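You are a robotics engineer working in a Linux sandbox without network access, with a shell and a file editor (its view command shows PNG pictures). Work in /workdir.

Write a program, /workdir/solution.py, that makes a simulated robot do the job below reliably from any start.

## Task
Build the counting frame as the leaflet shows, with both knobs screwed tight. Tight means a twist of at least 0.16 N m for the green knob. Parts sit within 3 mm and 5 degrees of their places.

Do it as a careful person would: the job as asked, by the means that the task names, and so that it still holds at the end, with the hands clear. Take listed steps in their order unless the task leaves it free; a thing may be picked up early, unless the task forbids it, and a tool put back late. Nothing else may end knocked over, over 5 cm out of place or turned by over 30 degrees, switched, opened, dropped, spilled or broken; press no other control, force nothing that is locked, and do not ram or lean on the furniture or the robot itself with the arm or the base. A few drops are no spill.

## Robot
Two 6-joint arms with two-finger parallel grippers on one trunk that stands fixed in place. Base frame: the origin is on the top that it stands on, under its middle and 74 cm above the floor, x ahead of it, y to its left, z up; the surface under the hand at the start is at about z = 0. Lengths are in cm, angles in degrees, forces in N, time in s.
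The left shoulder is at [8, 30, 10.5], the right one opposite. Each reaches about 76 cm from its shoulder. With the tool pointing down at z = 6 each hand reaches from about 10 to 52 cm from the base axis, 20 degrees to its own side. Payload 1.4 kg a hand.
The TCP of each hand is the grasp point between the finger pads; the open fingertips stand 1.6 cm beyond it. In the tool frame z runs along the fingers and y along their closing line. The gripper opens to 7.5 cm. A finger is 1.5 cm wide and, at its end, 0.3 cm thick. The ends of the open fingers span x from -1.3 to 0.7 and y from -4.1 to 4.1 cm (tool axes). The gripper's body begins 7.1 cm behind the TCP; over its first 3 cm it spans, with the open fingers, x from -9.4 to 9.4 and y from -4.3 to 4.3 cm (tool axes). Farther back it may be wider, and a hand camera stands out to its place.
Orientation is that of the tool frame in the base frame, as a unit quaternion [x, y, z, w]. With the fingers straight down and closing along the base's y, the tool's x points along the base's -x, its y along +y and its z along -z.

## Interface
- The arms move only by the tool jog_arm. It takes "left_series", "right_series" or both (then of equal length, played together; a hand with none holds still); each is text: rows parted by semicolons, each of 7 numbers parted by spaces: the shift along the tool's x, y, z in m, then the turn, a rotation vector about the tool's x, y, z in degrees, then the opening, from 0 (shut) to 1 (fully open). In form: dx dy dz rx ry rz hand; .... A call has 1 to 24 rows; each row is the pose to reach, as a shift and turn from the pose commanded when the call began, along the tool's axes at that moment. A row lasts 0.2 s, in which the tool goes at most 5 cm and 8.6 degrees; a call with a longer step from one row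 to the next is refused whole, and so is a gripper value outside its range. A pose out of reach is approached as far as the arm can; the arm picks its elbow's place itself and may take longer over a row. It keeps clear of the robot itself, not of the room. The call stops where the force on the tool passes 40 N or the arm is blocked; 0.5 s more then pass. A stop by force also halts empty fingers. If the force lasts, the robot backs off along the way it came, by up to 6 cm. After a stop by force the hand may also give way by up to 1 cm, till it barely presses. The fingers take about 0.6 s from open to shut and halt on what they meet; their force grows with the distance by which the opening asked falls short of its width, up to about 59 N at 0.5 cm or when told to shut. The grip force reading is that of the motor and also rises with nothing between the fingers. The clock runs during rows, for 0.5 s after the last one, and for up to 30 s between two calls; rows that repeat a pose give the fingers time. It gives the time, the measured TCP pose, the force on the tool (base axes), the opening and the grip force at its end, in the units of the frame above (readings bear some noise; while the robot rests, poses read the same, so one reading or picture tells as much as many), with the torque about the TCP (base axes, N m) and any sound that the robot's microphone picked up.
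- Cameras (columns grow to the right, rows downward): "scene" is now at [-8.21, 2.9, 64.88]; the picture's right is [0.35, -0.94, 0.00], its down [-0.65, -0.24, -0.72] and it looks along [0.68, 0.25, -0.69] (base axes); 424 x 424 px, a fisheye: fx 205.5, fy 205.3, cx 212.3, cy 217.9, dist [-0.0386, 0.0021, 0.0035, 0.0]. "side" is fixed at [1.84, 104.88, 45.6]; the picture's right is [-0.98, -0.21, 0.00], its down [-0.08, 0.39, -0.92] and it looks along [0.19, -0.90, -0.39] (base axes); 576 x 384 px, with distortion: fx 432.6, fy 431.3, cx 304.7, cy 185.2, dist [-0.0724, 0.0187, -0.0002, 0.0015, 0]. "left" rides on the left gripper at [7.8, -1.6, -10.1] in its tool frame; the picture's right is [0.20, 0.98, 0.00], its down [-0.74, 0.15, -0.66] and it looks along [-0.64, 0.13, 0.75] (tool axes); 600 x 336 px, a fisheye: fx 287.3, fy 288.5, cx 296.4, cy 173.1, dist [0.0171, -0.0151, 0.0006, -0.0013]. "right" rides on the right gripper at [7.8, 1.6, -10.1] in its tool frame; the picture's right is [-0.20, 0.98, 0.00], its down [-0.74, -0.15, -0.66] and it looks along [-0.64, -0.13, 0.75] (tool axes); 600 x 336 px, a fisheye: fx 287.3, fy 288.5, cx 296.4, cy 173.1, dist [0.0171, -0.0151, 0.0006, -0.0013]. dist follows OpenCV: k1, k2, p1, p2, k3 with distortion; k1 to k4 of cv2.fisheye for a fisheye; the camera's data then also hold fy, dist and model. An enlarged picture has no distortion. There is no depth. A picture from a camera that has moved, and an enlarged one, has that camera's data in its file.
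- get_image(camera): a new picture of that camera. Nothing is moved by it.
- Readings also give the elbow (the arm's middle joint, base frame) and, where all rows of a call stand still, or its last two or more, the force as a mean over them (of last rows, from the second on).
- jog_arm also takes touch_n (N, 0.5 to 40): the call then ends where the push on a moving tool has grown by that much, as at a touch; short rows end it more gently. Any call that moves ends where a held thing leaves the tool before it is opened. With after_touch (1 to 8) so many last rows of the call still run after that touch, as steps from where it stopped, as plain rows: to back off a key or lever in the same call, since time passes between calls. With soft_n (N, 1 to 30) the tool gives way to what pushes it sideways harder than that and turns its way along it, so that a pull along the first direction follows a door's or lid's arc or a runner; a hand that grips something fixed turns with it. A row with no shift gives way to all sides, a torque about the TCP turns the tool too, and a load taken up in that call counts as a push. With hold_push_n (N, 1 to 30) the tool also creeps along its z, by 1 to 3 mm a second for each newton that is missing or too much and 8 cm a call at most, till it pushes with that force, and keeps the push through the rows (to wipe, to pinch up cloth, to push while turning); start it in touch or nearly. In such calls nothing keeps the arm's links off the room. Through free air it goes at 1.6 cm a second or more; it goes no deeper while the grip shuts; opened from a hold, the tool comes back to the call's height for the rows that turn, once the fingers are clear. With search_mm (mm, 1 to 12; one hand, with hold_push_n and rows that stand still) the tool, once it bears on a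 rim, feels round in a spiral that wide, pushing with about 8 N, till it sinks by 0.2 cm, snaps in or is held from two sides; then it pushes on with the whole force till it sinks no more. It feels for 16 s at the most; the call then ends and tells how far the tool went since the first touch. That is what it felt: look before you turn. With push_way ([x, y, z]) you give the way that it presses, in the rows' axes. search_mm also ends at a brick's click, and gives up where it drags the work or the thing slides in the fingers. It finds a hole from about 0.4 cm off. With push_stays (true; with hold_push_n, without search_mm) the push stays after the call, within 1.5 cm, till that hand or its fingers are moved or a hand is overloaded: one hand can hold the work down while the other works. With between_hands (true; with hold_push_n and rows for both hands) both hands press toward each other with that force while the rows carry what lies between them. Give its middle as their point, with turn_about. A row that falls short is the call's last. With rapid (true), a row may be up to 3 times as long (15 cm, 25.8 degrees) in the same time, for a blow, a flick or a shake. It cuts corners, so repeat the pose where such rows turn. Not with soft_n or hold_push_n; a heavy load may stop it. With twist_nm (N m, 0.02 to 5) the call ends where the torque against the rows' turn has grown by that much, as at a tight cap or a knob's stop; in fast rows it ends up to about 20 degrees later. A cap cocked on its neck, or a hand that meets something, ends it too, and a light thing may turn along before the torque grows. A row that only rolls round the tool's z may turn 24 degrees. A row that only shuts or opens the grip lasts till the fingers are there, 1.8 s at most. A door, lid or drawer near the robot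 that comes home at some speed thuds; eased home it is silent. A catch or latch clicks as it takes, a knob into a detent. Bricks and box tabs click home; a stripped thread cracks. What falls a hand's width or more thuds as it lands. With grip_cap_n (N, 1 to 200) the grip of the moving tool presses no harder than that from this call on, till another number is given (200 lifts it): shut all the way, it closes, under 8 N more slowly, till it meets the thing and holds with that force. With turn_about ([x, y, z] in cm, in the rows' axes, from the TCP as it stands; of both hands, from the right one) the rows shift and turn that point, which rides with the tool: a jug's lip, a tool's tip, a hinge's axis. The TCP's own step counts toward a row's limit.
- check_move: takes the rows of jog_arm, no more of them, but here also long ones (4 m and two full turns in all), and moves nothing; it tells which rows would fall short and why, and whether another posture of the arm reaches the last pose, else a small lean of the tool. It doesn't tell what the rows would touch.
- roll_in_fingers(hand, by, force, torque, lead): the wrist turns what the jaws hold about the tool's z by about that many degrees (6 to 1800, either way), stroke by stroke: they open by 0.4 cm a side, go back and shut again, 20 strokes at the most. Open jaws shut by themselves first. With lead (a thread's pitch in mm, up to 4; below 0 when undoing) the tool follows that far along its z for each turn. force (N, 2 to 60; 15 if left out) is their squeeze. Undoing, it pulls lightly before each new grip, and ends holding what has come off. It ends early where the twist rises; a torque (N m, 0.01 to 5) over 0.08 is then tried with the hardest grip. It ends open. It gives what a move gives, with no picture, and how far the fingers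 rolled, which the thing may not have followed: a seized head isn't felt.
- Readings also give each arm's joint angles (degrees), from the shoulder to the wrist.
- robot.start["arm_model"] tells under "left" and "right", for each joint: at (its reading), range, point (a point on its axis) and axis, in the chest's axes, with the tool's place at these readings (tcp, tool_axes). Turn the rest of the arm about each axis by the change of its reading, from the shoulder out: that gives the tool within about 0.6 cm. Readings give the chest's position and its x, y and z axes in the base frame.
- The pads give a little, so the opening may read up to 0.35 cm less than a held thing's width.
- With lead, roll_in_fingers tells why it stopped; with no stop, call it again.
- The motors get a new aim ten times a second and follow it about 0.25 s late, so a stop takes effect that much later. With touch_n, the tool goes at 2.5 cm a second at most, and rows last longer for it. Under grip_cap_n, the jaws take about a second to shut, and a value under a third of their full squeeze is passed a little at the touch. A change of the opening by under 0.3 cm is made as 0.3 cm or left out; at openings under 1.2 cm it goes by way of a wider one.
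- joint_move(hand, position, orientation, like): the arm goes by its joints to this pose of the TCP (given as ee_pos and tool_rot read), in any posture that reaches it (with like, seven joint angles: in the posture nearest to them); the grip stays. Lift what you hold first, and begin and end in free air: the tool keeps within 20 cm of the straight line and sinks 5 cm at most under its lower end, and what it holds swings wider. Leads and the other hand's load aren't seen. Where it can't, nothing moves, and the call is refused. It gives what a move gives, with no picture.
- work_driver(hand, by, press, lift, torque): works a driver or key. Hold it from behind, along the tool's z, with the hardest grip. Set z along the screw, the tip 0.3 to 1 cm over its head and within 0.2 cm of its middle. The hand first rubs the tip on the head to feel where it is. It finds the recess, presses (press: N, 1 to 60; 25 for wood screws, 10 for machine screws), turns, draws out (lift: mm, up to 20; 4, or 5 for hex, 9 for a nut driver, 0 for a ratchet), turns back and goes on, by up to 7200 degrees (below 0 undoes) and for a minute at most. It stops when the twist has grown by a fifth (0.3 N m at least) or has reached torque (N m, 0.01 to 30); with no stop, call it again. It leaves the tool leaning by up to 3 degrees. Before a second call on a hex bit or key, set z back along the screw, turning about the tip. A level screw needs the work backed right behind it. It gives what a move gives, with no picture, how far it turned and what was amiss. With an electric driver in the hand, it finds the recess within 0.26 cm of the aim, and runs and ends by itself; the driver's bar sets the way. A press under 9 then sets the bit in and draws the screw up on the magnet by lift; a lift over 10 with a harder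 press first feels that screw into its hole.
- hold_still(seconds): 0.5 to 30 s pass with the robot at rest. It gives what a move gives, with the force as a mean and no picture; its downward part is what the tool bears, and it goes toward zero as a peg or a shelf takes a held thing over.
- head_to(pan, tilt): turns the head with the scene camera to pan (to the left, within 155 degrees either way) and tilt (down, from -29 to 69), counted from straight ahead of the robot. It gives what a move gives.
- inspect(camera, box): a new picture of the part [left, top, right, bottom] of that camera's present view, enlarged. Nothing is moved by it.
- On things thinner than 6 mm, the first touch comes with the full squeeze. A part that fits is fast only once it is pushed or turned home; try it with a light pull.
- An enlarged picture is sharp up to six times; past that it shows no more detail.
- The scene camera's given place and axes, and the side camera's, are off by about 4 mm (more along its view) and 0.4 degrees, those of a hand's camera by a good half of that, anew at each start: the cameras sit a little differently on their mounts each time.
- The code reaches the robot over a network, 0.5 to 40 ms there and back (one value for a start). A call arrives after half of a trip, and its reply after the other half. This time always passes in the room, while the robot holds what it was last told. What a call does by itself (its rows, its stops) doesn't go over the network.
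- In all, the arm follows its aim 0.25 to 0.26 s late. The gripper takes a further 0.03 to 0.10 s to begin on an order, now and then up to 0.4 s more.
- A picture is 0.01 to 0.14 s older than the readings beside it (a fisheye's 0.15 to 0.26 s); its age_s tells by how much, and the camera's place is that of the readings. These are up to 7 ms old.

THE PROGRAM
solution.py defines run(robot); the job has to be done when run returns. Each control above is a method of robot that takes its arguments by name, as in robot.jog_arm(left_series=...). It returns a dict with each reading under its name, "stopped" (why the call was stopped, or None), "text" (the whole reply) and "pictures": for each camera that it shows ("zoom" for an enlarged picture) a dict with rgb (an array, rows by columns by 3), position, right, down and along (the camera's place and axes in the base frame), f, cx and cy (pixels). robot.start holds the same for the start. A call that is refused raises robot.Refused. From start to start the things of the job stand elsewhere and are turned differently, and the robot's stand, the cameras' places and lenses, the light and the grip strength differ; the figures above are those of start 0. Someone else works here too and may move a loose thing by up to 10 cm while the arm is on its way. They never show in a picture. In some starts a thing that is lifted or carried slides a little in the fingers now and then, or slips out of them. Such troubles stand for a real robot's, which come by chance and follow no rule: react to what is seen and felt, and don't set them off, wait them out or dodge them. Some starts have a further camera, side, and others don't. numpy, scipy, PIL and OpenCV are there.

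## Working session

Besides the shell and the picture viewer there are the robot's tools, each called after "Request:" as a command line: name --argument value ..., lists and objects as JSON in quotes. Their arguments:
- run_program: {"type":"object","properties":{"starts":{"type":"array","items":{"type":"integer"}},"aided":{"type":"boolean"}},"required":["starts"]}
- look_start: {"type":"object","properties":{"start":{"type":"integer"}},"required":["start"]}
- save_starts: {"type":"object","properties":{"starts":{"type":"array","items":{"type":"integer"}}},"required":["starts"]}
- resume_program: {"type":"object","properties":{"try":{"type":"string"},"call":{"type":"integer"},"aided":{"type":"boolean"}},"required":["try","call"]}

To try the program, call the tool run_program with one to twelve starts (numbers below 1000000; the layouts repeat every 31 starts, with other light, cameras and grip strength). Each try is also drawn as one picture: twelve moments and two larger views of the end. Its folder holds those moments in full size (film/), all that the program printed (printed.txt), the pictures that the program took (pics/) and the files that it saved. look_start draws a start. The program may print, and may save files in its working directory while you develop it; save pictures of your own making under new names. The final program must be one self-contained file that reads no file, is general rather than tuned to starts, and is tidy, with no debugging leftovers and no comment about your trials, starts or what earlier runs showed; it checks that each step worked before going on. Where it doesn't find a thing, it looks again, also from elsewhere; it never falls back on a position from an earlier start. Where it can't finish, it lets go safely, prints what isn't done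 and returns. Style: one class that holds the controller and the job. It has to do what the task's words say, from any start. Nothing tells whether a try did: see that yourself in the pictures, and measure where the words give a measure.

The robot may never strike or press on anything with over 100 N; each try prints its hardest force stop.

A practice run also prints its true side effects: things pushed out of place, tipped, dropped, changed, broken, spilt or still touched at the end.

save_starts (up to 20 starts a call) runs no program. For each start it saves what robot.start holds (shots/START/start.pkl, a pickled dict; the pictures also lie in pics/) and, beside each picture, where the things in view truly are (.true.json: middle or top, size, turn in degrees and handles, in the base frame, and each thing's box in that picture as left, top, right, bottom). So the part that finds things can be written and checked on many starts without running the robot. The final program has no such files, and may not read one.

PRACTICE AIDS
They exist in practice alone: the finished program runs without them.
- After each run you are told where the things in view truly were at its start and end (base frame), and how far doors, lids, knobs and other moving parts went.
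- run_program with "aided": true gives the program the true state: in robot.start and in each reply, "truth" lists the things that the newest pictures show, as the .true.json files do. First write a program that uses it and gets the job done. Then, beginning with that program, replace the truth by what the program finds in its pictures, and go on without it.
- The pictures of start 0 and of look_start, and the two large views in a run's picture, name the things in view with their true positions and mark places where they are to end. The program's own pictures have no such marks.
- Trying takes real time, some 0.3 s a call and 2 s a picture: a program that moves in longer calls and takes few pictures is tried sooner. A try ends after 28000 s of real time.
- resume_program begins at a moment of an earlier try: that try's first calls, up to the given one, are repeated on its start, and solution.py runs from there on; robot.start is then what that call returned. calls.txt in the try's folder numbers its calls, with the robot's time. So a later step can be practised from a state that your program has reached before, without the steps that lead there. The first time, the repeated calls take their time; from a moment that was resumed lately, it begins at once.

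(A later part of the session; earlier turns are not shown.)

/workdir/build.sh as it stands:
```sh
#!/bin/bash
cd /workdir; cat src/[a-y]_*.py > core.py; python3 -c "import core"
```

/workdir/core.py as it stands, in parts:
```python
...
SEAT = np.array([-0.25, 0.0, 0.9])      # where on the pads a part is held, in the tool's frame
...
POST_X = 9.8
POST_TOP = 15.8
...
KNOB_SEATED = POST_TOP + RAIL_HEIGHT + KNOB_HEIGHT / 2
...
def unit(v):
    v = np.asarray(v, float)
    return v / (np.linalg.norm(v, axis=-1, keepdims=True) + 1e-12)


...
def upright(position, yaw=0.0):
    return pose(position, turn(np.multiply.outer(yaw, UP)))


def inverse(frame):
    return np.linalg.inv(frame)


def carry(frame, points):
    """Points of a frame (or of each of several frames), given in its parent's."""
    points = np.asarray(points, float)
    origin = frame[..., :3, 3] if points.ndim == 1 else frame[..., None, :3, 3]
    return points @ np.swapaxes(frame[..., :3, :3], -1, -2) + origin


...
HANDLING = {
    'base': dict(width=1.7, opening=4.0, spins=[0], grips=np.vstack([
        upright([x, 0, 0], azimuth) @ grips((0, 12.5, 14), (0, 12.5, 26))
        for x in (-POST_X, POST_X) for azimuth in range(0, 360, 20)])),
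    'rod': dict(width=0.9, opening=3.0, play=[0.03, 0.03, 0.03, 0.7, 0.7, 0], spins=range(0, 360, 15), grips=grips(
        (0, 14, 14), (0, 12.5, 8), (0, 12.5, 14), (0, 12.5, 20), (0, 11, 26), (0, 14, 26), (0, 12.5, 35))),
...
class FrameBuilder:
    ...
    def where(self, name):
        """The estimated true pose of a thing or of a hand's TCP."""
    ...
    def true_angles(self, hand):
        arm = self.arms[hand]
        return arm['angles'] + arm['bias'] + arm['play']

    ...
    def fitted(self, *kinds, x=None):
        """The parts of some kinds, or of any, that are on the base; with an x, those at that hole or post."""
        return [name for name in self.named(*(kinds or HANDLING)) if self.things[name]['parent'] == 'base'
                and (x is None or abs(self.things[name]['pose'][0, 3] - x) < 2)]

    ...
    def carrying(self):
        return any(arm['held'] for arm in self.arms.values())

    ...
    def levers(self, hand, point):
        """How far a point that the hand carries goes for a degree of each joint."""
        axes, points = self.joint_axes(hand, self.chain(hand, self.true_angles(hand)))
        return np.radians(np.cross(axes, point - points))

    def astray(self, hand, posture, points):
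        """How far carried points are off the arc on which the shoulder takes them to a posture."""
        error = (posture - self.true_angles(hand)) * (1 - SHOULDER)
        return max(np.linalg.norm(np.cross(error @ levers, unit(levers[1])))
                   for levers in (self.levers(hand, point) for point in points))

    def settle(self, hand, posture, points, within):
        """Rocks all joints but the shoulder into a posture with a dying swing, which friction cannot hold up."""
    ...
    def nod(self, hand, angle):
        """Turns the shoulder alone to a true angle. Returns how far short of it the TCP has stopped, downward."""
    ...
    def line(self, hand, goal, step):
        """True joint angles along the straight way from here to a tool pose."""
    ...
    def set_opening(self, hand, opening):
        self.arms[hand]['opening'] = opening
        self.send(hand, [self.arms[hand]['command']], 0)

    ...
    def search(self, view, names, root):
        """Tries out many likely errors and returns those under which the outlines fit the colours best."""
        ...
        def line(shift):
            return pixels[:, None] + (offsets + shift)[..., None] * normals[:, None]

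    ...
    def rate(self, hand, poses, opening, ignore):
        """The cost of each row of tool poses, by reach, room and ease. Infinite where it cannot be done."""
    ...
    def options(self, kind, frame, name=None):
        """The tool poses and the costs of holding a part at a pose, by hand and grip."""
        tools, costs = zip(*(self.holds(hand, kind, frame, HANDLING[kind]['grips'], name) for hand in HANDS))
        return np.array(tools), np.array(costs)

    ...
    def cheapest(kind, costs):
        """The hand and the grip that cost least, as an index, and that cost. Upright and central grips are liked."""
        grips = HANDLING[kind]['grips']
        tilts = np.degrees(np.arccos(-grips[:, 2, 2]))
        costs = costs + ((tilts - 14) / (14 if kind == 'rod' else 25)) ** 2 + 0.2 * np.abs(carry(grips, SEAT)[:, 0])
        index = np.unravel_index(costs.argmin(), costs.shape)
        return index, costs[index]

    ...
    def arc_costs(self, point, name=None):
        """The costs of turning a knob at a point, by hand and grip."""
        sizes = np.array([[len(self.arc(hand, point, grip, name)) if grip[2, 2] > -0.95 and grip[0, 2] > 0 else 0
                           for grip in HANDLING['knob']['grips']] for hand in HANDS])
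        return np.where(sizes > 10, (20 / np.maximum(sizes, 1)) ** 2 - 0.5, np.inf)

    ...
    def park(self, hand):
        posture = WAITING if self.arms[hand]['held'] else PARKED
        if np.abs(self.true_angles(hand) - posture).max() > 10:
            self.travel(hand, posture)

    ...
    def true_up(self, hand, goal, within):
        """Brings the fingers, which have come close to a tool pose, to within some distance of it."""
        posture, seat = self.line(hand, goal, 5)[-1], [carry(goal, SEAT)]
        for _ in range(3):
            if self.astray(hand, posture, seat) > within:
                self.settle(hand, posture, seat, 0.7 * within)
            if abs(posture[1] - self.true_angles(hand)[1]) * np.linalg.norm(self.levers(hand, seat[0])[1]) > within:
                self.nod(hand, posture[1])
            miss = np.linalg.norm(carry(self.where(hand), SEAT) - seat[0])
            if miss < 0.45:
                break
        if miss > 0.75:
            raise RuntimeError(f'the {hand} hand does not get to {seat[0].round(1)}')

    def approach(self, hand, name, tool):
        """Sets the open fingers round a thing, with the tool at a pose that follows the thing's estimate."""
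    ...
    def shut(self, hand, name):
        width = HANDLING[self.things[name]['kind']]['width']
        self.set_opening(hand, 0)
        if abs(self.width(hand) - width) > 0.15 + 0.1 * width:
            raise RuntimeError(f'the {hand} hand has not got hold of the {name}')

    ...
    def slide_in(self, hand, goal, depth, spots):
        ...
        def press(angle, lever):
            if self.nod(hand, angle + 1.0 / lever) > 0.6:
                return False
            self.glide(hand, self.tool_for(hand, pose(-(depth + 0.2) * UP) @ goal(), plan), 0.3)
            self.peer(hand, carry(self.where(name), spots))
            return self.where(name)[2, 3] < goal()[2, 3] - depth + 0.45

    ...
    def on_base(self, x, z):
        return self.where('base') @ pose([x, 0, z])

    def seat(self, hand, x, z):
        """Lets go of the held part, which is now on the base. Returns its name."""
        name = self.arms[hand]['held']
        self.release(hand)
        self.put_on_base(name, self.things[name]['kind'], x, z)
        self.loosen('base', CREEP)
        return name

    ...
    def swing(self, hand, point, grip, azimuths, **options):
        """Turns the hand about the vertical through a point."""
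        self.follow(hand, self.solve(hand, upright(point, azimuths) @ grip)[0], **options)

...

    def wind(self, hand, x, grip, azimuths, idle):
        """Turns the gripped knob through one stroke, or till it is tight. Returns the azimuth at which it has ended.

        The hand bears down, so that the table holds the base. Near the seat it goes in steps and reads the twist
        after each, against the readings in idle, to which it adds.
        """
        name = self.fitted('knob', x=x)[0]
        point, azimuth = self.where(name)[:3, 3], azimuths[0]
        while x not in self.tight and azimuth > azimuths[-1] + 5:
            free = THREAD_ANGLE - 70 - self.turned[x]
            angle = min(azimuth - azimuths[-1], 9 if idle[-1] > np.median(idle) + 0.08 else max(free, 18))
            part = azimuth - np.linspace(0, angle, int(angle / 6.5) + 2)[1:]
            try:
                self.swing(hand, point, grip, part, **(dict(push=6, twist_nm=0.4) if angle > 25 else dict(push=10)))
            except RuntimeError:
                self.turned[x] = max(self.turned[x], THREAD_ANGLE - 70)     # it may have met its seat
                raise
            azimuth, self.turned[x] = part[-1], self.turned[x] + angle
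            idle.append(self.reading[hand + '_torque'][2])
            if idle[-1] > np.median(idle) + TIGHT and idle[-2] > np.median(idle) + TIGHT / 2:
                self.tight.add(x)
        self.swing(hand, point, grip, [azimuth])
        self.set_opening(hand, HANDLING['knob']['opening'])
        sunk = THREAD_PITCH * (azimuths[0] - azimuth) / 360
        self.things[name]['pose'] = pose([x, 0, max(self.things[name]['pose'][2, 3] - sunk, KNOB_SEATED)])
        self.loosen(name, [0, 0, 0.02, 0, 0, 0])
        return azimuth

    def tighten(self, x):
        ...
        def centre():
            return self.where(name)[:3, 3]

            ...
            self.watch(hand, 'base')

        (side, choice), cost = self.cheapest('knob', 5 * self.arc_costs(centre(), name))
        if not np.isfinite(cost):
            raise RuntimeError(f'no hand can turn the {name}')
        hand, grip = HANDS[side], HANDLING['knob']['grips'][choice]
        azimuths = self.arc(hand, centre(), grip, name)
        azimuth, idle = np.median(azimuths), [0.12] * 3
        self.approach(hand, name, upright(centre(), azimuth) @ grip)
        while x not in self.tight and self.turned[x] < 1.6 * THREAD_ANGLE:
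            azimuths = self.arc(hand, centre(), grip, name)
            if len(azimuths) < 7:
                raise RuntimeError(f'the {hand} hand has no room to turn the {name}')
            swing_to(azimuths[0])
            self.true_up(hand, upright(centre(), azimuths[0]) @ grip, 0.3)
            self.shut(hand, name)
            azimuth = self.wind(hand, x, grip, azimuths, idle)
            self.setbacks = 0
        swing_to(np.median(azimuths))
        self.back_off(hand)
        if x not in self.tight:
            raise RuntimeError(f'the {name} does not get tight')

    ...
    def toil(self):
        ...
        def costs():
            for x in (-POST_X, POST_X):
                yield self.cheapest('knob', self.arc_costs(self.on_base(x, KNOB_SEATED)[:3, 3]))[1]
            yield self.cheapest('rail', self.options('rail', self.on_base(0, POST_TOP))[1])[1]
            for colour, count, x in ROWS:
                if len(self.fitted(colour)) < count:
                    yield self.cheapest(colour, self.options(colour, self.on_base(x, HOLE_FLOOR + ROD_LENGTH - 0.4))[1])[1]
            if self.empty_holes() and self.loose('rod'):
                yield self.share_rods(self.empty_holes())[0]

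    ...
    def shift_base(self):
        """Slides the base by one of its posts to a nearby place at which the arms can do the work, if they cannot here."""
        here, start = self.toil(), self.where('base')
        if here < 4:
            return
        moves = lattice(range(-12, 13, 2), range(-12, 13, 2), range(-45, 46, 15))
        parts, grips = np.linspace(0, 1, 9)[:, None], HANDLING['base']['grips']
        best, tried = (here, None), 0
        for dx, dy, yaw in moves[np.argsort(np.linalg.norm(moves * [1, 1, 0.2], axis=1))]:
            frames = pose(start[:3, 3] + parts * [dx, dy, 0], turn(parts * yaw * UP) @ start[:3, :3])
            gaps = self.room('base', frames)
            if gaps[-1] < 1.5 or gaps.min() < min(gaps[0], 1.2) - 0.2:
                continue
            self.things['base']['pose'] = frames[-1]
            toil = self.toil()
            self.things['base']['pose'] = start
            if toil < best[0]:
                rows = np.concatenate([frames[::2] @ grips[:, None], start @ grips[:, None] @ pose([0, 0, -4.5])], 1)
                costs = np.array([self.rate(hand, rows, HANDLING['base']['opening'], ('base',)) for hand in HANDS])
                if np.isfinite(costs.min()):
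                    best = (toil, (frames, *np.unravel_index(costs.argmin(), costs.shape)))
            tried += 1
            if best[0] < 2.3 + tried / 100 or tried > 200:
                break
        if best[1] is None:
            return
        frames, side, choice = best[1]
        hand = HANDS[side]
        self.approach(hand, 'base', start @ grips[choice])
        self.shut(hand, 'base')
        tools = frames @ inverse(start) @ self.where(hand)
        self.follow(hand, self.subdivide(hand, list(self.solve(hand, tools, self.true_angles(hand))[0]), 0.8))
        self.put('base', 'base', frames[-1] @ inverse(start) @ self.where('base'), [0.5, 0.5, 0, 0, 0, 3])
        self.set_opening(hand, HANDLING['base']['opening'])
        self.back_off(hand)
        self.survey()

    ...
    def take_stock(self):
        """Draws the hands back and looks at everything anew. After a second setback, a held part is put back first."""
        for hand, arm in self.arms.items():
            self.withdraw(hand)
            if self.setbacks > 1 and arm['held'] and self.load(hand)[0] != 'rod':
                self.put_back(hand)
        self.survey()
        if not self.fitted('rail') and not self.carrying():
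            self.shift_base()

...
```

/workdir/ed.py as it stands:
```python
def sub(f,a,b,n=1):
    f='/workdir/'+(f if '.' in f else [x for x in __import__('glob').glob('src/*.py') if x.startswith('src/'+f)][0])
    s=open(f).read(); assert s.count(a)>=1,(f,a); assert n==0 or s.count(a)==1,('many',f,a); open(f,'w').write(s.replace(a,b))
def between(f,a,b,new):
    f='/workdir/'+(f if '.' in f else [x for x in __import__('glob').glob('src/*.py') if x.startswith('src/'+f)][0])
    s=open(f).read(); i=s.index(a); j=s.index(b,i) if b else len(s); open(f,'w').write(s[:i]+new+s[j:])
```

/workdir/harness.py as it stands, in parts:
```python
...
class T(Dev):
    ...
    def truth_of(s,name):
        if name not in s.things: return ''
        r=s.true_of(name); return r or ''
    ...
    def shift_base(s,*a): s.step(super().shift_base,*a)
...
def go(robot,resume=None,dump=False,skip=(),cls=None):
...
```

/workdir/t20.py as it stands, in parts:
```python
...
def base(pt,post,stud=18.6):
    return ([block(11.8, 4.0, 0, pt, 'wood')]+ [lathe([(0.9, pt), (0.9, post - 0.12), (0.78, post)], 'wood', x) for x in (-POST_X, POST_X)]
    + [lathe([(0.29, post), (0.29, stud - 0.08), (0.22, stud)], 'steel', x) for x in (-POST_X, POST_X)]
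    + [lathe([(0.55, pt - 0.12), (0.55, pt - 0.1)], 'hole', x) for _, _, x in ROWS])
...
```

View /tmp/a.png

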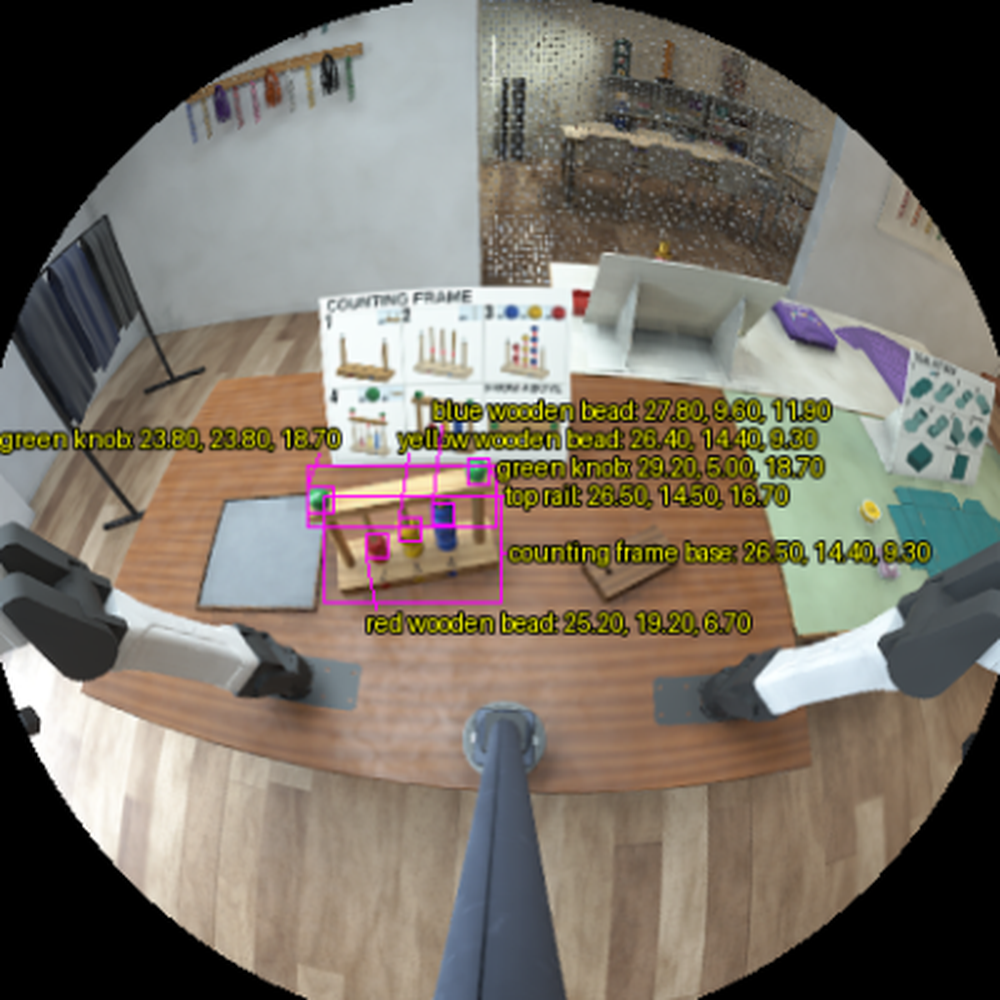

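```bash
cd /workdir && cat > /tmp/e.py <<'EOF'
from ed import *
between('f','        posture, seat = self.line(hand, goal, 5)[-1]','        if miss > 0.75:','''        posture, seat = self.line(hand, goal, 5)[-1], carry(goal, SEAT)
        lever = self.levers(hand, seat)[1]
        for _ in range(3):
            if self.astray(hand, posture, [seat]) > within:
                self.settle(hand, posture, [seat], 0.7 * within)
            short = (seat - carry(self.where(hand), SEAT)) @ unit(lever)
            if abs(short) > within:
                self.nod(hand, self.true_angles(hand)[1] + short / np.linalg.norm(lever))
            miss = np.linalg.norm(carry(self.where(hand), SEAT) - seat)
            if miss < 0.45:
                break
''')
sub('f',"does not get to {seat[0].round(1)}","does not get to {seat.round(1)}")
sub('h','''    def wind(self, hand, x, grip, azimuths, idle):
        """Turns the gripped knob through one stroke, or till it is tight. Returns the azimuth at which it has ended.

        The hand bears down, so that the table holds the base. Near the seat it goes in steps and reads the twist
        after each, against the readings in idle, to which it adds.
        """
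        name = self.fitted('knob', x=x)[0]
        point, azimuth = self.where(name)[:3, 3], azimuths[0]
''','''    def wind(self, hand, x, grip, azimuths, home, idle):
        """Turns the gripped knob through one stroke, or till it is tight. Returns the azimuth at which it has ended.

        The hand bears down, so that the table holds the base, and toward the knob's home, so that it does not creep off.
        Near the seat it goes in steps and reads the twist after each, against the readings in idle, to which it adds.
        """
        name = self.fitted('knob', x=x)[0]
        point, azimuth = self.where(name)[:3, 3], azimuths[0]
        pivot = point + np.clip(home - point, -0.7, 0.7) * [1, 1, 0]
''')
sub('h',"self.swing(hand, point, grip, part, **(dict","self.swing(hand, pivot, grip, part, **(dict")
sub('h','''        self.approach(hand, name, upright(centre(), azimuth) @ grip)
''','''        self.approach(hand, name, upright(centre(), azimuth) @ grip)
        home = centre()
''')
sub('h',"self.wind(hand, x, grip, azimuths, idle)","self.wind(hand, x, grip, azimuths, home, idle)")
sub('h','''            for x in (-POST_X, POST_X):
                yield self.cheapest('knob', self.arc_costs(self.on_base(x, KNOB_SEATED)[:3, 3]))[1]
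            yield self.cheapest('rail', self.options('rail', self.on_base(0, POST_TOP))[1])[1]
''','''            for x in set(self.turned) - self.tight:
                yield self.cheapest('knob', self.arc_costs(self.on_base(x, KNOB_SEATED)[:3, 3], *self.fitted('knob', x=x)))[1]
            if not self.fitted('rail'):
                yield self.cheapest('rail', self.options('rail', self.on_base(0, POST_TOP))[1])[1]
''')
sub('h','''        """Slides the base by one of its posts to a nearby place at which the arms can do the work, if they cannot here."""
''','''        """Slides the base by its rail or a post to a nearby place at which the arms can do the work, if they cannot here."""
''')
sub('h','''        parts, grips = np.linspace(0, 1, 9)[:, None], HANDLING['base']['grips']
''','''        parts, handle = np.linspace(0, 1, 9)[:, None], 'rail' if self.fitted('rail') else 'base'
        spins, opening = upright([0, 0, 0], np.array(HANDLING[handle]['spins'], float)), HANDLING[handle]['opening']
        grips = (inverse(start) @ self.where(handle) @ spins[:, None] @ HANDLING[handle]['grips']).reshape(-1, 4, 4)
''')
sub('h',"self.rate(hand, rows, HANDLING['base']['opening'], ('base',))","self.rate(hand, rows, opening, ('base', handle))")
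sub('h','''        self.approach(hand, 'base', start @ grips[choice])
        self.shut(hand, 'base')''','''        self.approach(hand, handle, start @ grips[choice])
        self.shut(hand, handle)''')
sub('h',"self.set_opening(hand, HANDLING['base']['opening'])","self.set_opening(hand, opening)")
sub('h',"if not self.fitted('rail') and not self.carrying():","if not self.carrying():")
EOF
PYTHONPATH=. python3 /tmp/e.py; ./build.sh
sed -n '/== fit_rod(.rod., -5/,/NOTE tries/p' runs/041_start53/log.txt | cut -c1-230 | grep -v "settle\|glide\|travel"
```

```text
== fit_rod('rod', -5.0, 0.7) real 103: call 37 t=81.5
APPROACH right rod 3 [ 43.06 -10.23  13.57] tilt 34
  [40] confirm right ('rod 3',) 0.68/66 | 0.68/66 [ 0.05  0.15 -0.  ] 
  [44] confirm scene ('rod 3',) 0.68/65 + 0.66/67 | 0.71/63 + 0.59/64 | 0.70/63 + 0.60/64 [-0.58  0.12 -0.  ] 
  [46] confirm right ('rod 3',) 0.66/78 | 0.66/78 [ 0.02 -0.01 -0.  ] 
  [47] confirm scene ('rod 3',) 0.67/58 + 0.66/78 | 0.67/58 + 0.66/78 | 0.67/58 + 0.66/78 [ 0.   -0.02 -0.  ] 
  [48] at rod 3: true [42.9, -10.0, 8.5] yaw -101.0 tilt 0 | est-true [ 0.07 -0.22 -0.04] lean 0.8
  [49] see right f287 rod 3:0.61/88 [ 0.  0. -0.]
  [54] confirm right ('rod 3',) 0.64/49 | 0.65/49 [ 0.01 -0.03  0.04] 
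  [55] confirm scene ('rod 3',) 0.73/53 + 0.63/49 | 0.73/52 + 0.64/49 | 0.74/52 + 0.63/49 [ 0.09 -0.15 -0.  ] 
  [55] taken: width 0.86 grip [ 7.05 -0.   11.14] rod 3: true [42.8, -10.0, 11.7] yaw -101.0 tilt 1 | est-true [ 0.11 -0.23 -0.02] lean 0.4
  [57] confirm right ('rod 3', 'base') 0.73/49 0.77/105 | 0.73/49 0.77/105 | 0.73/49 0.77/105 [ 0.16 -0.32 -0.35] [-0.01  0.08 -0.  ] 
  [61] confirm scene ('rod 3', 'base') 0.35/53 0.78/238 + 0.73/49 0.77/104 | 0.32/56 0.78/226 + 0.70/48 0.77/104 | 0.37/52 0.79/228 + 0.73/49 0.77/105 | 0.35/53 0.78/238 + 0.74/49 0.77/104 | 0.35/53 0.78/238 + 0.74/49 0.77/104 [ 0
  [67] confirm right ['rod 3'] 0.82/49 + 0.77/184 + 0.34/49 [-0.33  0.13 -0.04] 
  [73] confirm right ['rod 3'] 0.75/49 + 0.70/185 + 0.31/51 [ 0.01 -0.07 -0.06] 
  [79] confirm right ['rod 3'] 0.76/49 + 0.72/185 + 0.32/51 [-0.   -0.03 -0.02] 
  [79] poised rod 3: true [35.2, 13.0, 11.8] yaw -45.0 tilt 1 | est-true [ 0.15 -0.2  -0.04] lean 1.0 | base  est-true [ 0.15 -0.14 -0.  ] lean 0.0
  [80] nod short 0.77 F [-4.0, -4.7, -0.7] rod 3: true [35.3, 13.1, 10.5] yaw -45.0 tilt 0 | est-true [ 0.03 -0.21 -0.05] lean 0.3
  [82] confirm right ('rod 3', 'base') 0.77/49 0.74/106 | 0.77/49 0.74/107 | 0.77/49 0.74/107 [ 0.07  0.06 -0.  ] [-0.02 -0.01  0.  ] 
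  [83] confirm scene ('rod 3', 'base') 0.33/54 0.80/210 + 0.77/49 0.73/106 | 0.34/53 0.81/209 + 0.74/51 0.73/106 | 0.33/53 0.81/209 + 0.74/51 0.73/106 | 0.33/54 0.80/210 + 0.77/49 0.73/106 | 0.33/54 0.80/210 + 0.77/49 0.73/106 [0.
  [88] confirm right ['rod 3'] 0.76/49 + 0.73/184 + 0.34/51 [-0.05 -0.08 -0.11] 
  [88] poised rod 3: true [35.2, 13.1, 11.7] yaw -45.0 tilt 1 | est-true [ 0.13 -0.24  0.02] lean 0.9 | base  est-true [ 0.15 -0.15 -0.  ] lean 0.0
  [89] nod short 0.70 F [-0.7, -1.9, 0.5] rod 3: true [35.2, 13.1, 10.7] yaw -45.0 tilt 1 | est-true [ 0.15 -0.25 -0.12] lean 0.3
  [91] confirm right ('rod 3', 'base') 0.78/49 0.73/109 | 0.78/50 0.73/109 | 0.78/49 0.73/109 [0.01 0.12 0.05] [-0.01 -0.02  0.  ] 
  [92] confirm scene ('rod 3', 'base') 0.36/53 0.81/207 + 0.78/49 0.73/108 | 0.36/53 0.81/207 + 0.76/51 0.72/109 | 0.34/50 0.81/207 + 0.74/50 0.72/109 | 0.36/53 0.81/207 + 0.78/49 0.73/108 | 0.35/53 0.81/207 + 0.78/49 0.73/108 [-0
  [100] confirm right ['rod 3'] 0.74/49 + 0.69/185 + 0.32/52 [-0.01 -0.05 -0.14] 
  [100] poised rod 3: true [35.1, 12.9, 11.5] yaw -44.0 tilt 1 | est-true [ 0.09 -0.16  0.01] lean 0.8 | base  est-true [ 0.17 -0.11 -0.  ] lean 0.0
  [101] nod short 0.76 F [-3.0, -6.6, -1.3] rod 3: true [35.2, 13.0, 10.6] yaw -44.0 tilt 0 | est-true [ 0.01 -0.1  -0.11] lean 0.1
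  [103] confirm right ('rod 3', 'base') 0.74/49 0.75/107 | 0.75/50 0.75/107 | 0.74/49 0.75/107 [-0.01 -0.03 -0.03] [-0.04 -0.01  0.  ] 
  [104] confirm scene ('rod 3', 'base') 0.36/53 0.81/208 + 0.74/49 0.74/108 | 0.36/53 0.81/207 + 0.74/50 0.74/108 | 0.35/48 0.81/207 + 0.77/48 0.74/108 | 0.36/53 0.81/208 + 0.74/49 0.74/108 | 0.36/53 0.81/208 + 0.74/49 0.74/108 [ 
  [110] confirm right ['rod 3'] 0.78/49 + 0.72/185 + 0.36/51 [-0.07 -0.   -0.05] 
  [110] poised rod 3: true [35.4, 13.2, 11.6] yaw -44.0 tilt 1 | est-true [ 0.06 -0.21 -0.03] lean 0.8 | base  est-true [ 0.15 -0.13 -0.  ] lean 0.0
  [111] nod short 0.71 F [-3.3, -4.6, 0.7] rod 3: true [35.4, 13.2, 10.6] yaw -44.0 tilt 1 | est-true [ 0.03 -0.17 -0.09] lean 0.4
  [113] confirm right ('rod 3', 'base') 0.79/49 0.74/105 | 0.77/50 0.74/105 | 0.79/49 0.74/105 [0.02 0.02 0.04] [-0.01 -0.03 -0.  ] 
  [114] confirm scene ('rod 3', 'base') 0.41/53 0.77/222 + 0.79/49 0.74/107 | 0.41/53 0.77/222 + 0.78/49 0.74/106 | 0.41/53 0.77/222 + 0.78/49 0.74/106 | 0.42/53 0.77/222 + 0.79/49 0.74/107 | 0.41/53 0.77/222 + 0.79/49 0.74/106 [0
  [119] confirm right ['rod 3'] 0.76/49 + 0.71/185 + 0.33/51 [-0.08  0.   -0.07] 
  [119] poised rod 3: true [35.3, 12.9, 11.7] yaw -44.0 tilt 1 | est-true [ 0.11 -0.16  0.02] lean 0.9 | base  est-true [ 0.16 -0.13 -0.  ] lean 0.0
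  [120] nod short 0.41 F [-3.2, -3.1, 0.7] rod 3: true [35.3, 13.0, 10.6] yaw -44.0 tilt 1 | est-true [ 0.07 -0.15 -0.08] lean 0.4
  [124] confirm right ['rod 3'] 0.58/49 + 0.54/183 + 0.23/37 [-0.04 -0.06 -0.12] 
NOTE tries 5
```

```bash
cd /workdir && cat > t68.py <<'EOF'
import re,glob,numpy as np
for f in sorted(glob.glob('runs/039_*/log.txt')+glob.glob('runs/04[01]_*/log.txt')):
    for seg in open(f).read().split('== ')[1:]:
        if 'NOTE tries' not in seg: continue
        P=re.findall(r'poised .*?true \[(\S+), (\S+), (\S+)\].*?\n.*?nod short (\S+) F.*?true \[(\S+), (\S+), (\S+)\].*?est-true \[(.*?)\]',seg)
        d=re.search(r'done .*?true \[(\S+), (\S+), (\S+)\]',seg); m=re.search(r'APPROACH (\w+).*tilt (\d+)',seg)
        if not d: continue
        e=np.array(d.groups(),float); sh=np.array([8,30 if m[1]=='left' else -30])
        print(f[5:-8],seg.split(' real')[0][:22],f'r {np.linalg.norm(e[:2]-sh):.0f} tilt {m[2]}',' | '.join(f'{p[3]} z {p[6]} ez {p[7].split()[-1]} off {np.hypot(float(p[4])-e[0],float(p[5])-e[1]):.1f}' for p in P))
EOF
python3 t68.py; grep -B12 -m1 "no clear way" runs/041_start30/log.txt | cut -c1-200; grep -B12 -A3 -m1 "slipped" runs/041_start27/log.txt | cut -c1-220
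```

```text
039_start13 fit_rail('rail', 0.0,  r 23 tilt 27 0.64 z 19.3 ez -0.13 off 0.0 | 0.04 z 18.5 ez -0.14 off 0.0
039_start19 fit_rail('rail', 0.0,  r 40 tilt 27 0.71 z 19.3 ez -0.12 off 0.1 | 0.87 z 19.3 ez -0.1 off 0.1 | -0.05 z 18.5 ez -0.09 off 0.0
039_start21 fit_rod('rod', 0.0, 0. r 42 tilt 26 0.72 z 10.6 ez -0.26 off 0.1 | 0.24 z 9.9 ez -0.11 off 0.1
039_start22 fit_rod('rod', 0.0, 0. r 49 tilt 36 0.80 z 10.7 ez -0.64 off 0.1 | 0.34 z 10.6 ez -0.69 off 0.3
040_start2 fit_rod('rod', -5.0, 0 r 41 tilt 22 0.74 z 10.6 ez -0.15 off 0.1 | 0.06 z 10.0 ez -0.1 off 0.1
040_start2 fit_rod('rod', 5.0, 0. r 35 tilt 23 0.74 z 10.6 ez -0.16 off 0.0 | -0.02 z 10.0 ez -0.11 off 0.1
040_start22 fit_rod('rod', -5.0, 0 r 32 tilt 34 0.66 z 10.6 ez -0.12 off 0.0 | 0.04 z 9.9 ez -0.08 off 0.1
040_start26 fit_rod('rod', 0.0, 0. r 44 tilt 26 0.58 z 10.6 ez -0.03 off 0.1 | -0.34 z 9.7 ez 0.03 off 0.2
041_start35 fit_rail('rail', 0.0,  r 56 tilt 43 0.67 z 19.0 ez -0.05 off 0.1 | 0.73 z 19.3 ez -0.11 off 0.1 | 0.56 z 18.7 ez -0.04 off 0.1
041_start43 fit_rod('rod', -5.0, 0 r 47 tilt 25 0.75 z 10.6 ez -0.11 off 0.0 | 0.42 z 10.6 ez -0.04 off 0.1
041_start43 fit_rod('rod', 0.0, 0. r 45 tilt 21 0.93 z 10.5 ez 0.05 off 0.0 | 0.55 z 10.6 ez -0.01 off 0.0
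041_start53 fit_rod('rod', -5.0, 0 r 51 tilt 34 0.77 z 10.5 ez -0.05 off 0.1 | 0.70 z 10.7 ez -0.12 off 0.1 | 0.76 z 10.6 ez -0.11 off 0.0 | 0.71 z 10.6 ez -0.09 off 0.3 | 0.41 z 10.6 ez -0.08 off 0.1
041_start53 fit_rod('rod', 5.0, 0. r 47 tilt 26 0.97 z 10.5 ez -0.07 off 0.1 | 0.40 z 10.3 ez -0.05 off 0.0
  [551] confirm right ['knob 2'] 0.59/28 + 0.29/75 + 0.44/9 [ 0.05 -0.06 -0.02] 
  [551] poised knob 2: true [27.5, -12.9, 20.6] yaw 85.0 tilt 2 | est-true [ 0.13  0.28 -0.01] lean 1.7 | base  est-true [ 0.13  0.3  -0.  ] lean 0.0
  [552] nod short 0.15 F [-3.2, -0.9, -1.8] knob 2: true [27.8, -12.7, 19.7] yaw 85.0 tilt 0 | est-true [ 0.14  0.21 -0.14] lean 0.6
  [553] swing 3 0 None [ 75. -15.] M [0.14, 0.1, 0.05] F [-0.3, -4.5, -3.7] z 19.21 true [27.6, -12.7, 19.3] yaw -11.0 tilt 0 | est-true [ 0.16  0.12 -0.09] lean 0.3 true [29.2, -3.1, 9.3] yaw 81.0 ti
  [554] confirm right ('knob 2', 'base') 0.57/29 0.79/27 | 0.56/31 0.79/27 | 0.57/29 0.78/26 [0.02 0.06 0.1 ] [-0.03 -0.07  0.  ] 
  [558] glide [-0.3   0.12  0.25] rot [ 0.4 -0.   0.4] F [-0.4, -1.7, -3.5]
  [559] see right f287 base:0.50/70 [-0.01  0.09 -0.  ] knob 2:0.64/30 [-0.02  0.09 -0.02]
  [559] shows right knob 2 [ 0.64 30.  ]
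  done knob 2: true [27.6, -12.7, 19.3] yaw -11.0 tilt 0 | est-true [ 0.15  0.24 -0.01] lean 0.0
== start_knob('knob', 9.8, 19.3) real 1203: call 559 t=899.7
APPROACH left knob 1 [ 21.78 -20.2    2.09] tilt 27
  [561] travel right  [-140.   15.   61.   80.   88.   -0.] 3.6
Setback: no clear way for the left hand.
  [481] travel left  [-140.   14.   62.   77.   91.   -0.] 6.5
  [483] travel right [ 0.29 -0.1   1.24] rot [ 0.7 -2.4 -0. ] [ 16.  11. 104.  57.  61. -87.] 4.3
  [484] confirm right ('rail',) 0.65/138 | 0.65/138 [-0.  0.  0.] 
  [485] glide [-0.03 -0.26 -0.19] rot [ 0.1  0.2 -0.3] F [-1.0, -1.6, 2.4]
  [486] confirm right ('rail',) 0.48/169 | 0.48/170 [ 0. -0. -0.] 
  [487] glide [-0.11 -0.12 -0.1 ] rot [-0.1  0.3  0.1] F [-0.8, -1.1, 2.2]
  [487] at rail: true [38.5, -19.5, 0.9] yaw 102.0 tilt 0 | est-true [-0.02 -0.05 -0.05] lean 0.0
  [488] see right f287 base:0.17/106 [0. 0. 0.] rail:0.39/183 [ 0. -0. -0.]
  [490] glide [-0.19 -0.06 -0.11] rot [-0.1  0.8 -0. ] F [1.4, -0.6, -3.2]
  [491] confirm right ('rail',) 0.48/164 | 0.54/161 [-0.05  0.21 -1.01] 
  [491] taken: width 3.22 grip [4.69 0.07 0.7 ] rail: true [38.0, -19.3, 0.9] yaw 102.0 tilt 0 | est-true [ 0.15 -0.25  2.02] lean 6.6
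  [492] !! stopped in row 1 (right hand): the held thing left the tool; the commanded pose is now the measured one ['stopped in row 1 (right hand): the held thing left the tool; the commanded pose is now the measured one
Setback: the rail has slipped out of the right hand.
  [495] glide [-0.1  -0.09  0.05] rot [-0.1  0.   0.1] F [-0.9, 1.5, -3.6]
  [497] travel right  [-140.   17.   62.   77.   88.   -1.] 4.1
  [508] see scene f637 base:0.64/245 [-0.03  0.06  0.  ]
```

```bash
cd /workdir && cat > /tmp/e.py <<'EOF'
from ed import *
sub('f','''            if self.nod(hand, angle + 1.0 / lever) > 0.6:
                return False''','''            if all(way - self.nod(hand, angle + way / lever) < sunk for way, sunk in ((1.0, 0.4), (1.7, 0.55))):
                return False''')
EOF
PYTHONPATH=. python3 /tmp/e.py; ./build.sh
cat > solution.py <<'EOF'
import sys; sys.path.insert(0,'/workdir')
from harness import *
class F(T):
    forced=None; did=False
    def toil(s):
        if s.forced is not None and np.linalg.norm(s.where('base')[:2,3]-s.forced)<4.5: return 15
        return super().toil()
    def force(s):
        s.did=True; s.park('left'); s.park('right'); s.forced=s.where('base')[:2,3].copy(); print('NOTE forced shift',s.truth_of('base'))
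        try: s.shift_base()
        finally: s.forced=None
        print('NOTE after',s.truth_of('base'))
    def pick(s): return int(s.robot.start['truth'][0]['centre'][0]*10)%3 if s.robot.start.get('truth') else 2
    def start_knob(s,*a):
        if s.pick()==0 and not s.did: s.force()
        super().start_knob(*a)
    def tighten(s,*a):
        if s.pick()==1 and not s.did and s.tight: s.force()
        super().tighten(*a)
def run(robot): go(robot,dump=False,cls=F)
EOF
du -sh runs; df -h /workdir | tail -1
```

```text
15G	runs
/dev/vda        252G   17G   65G  21% /
```

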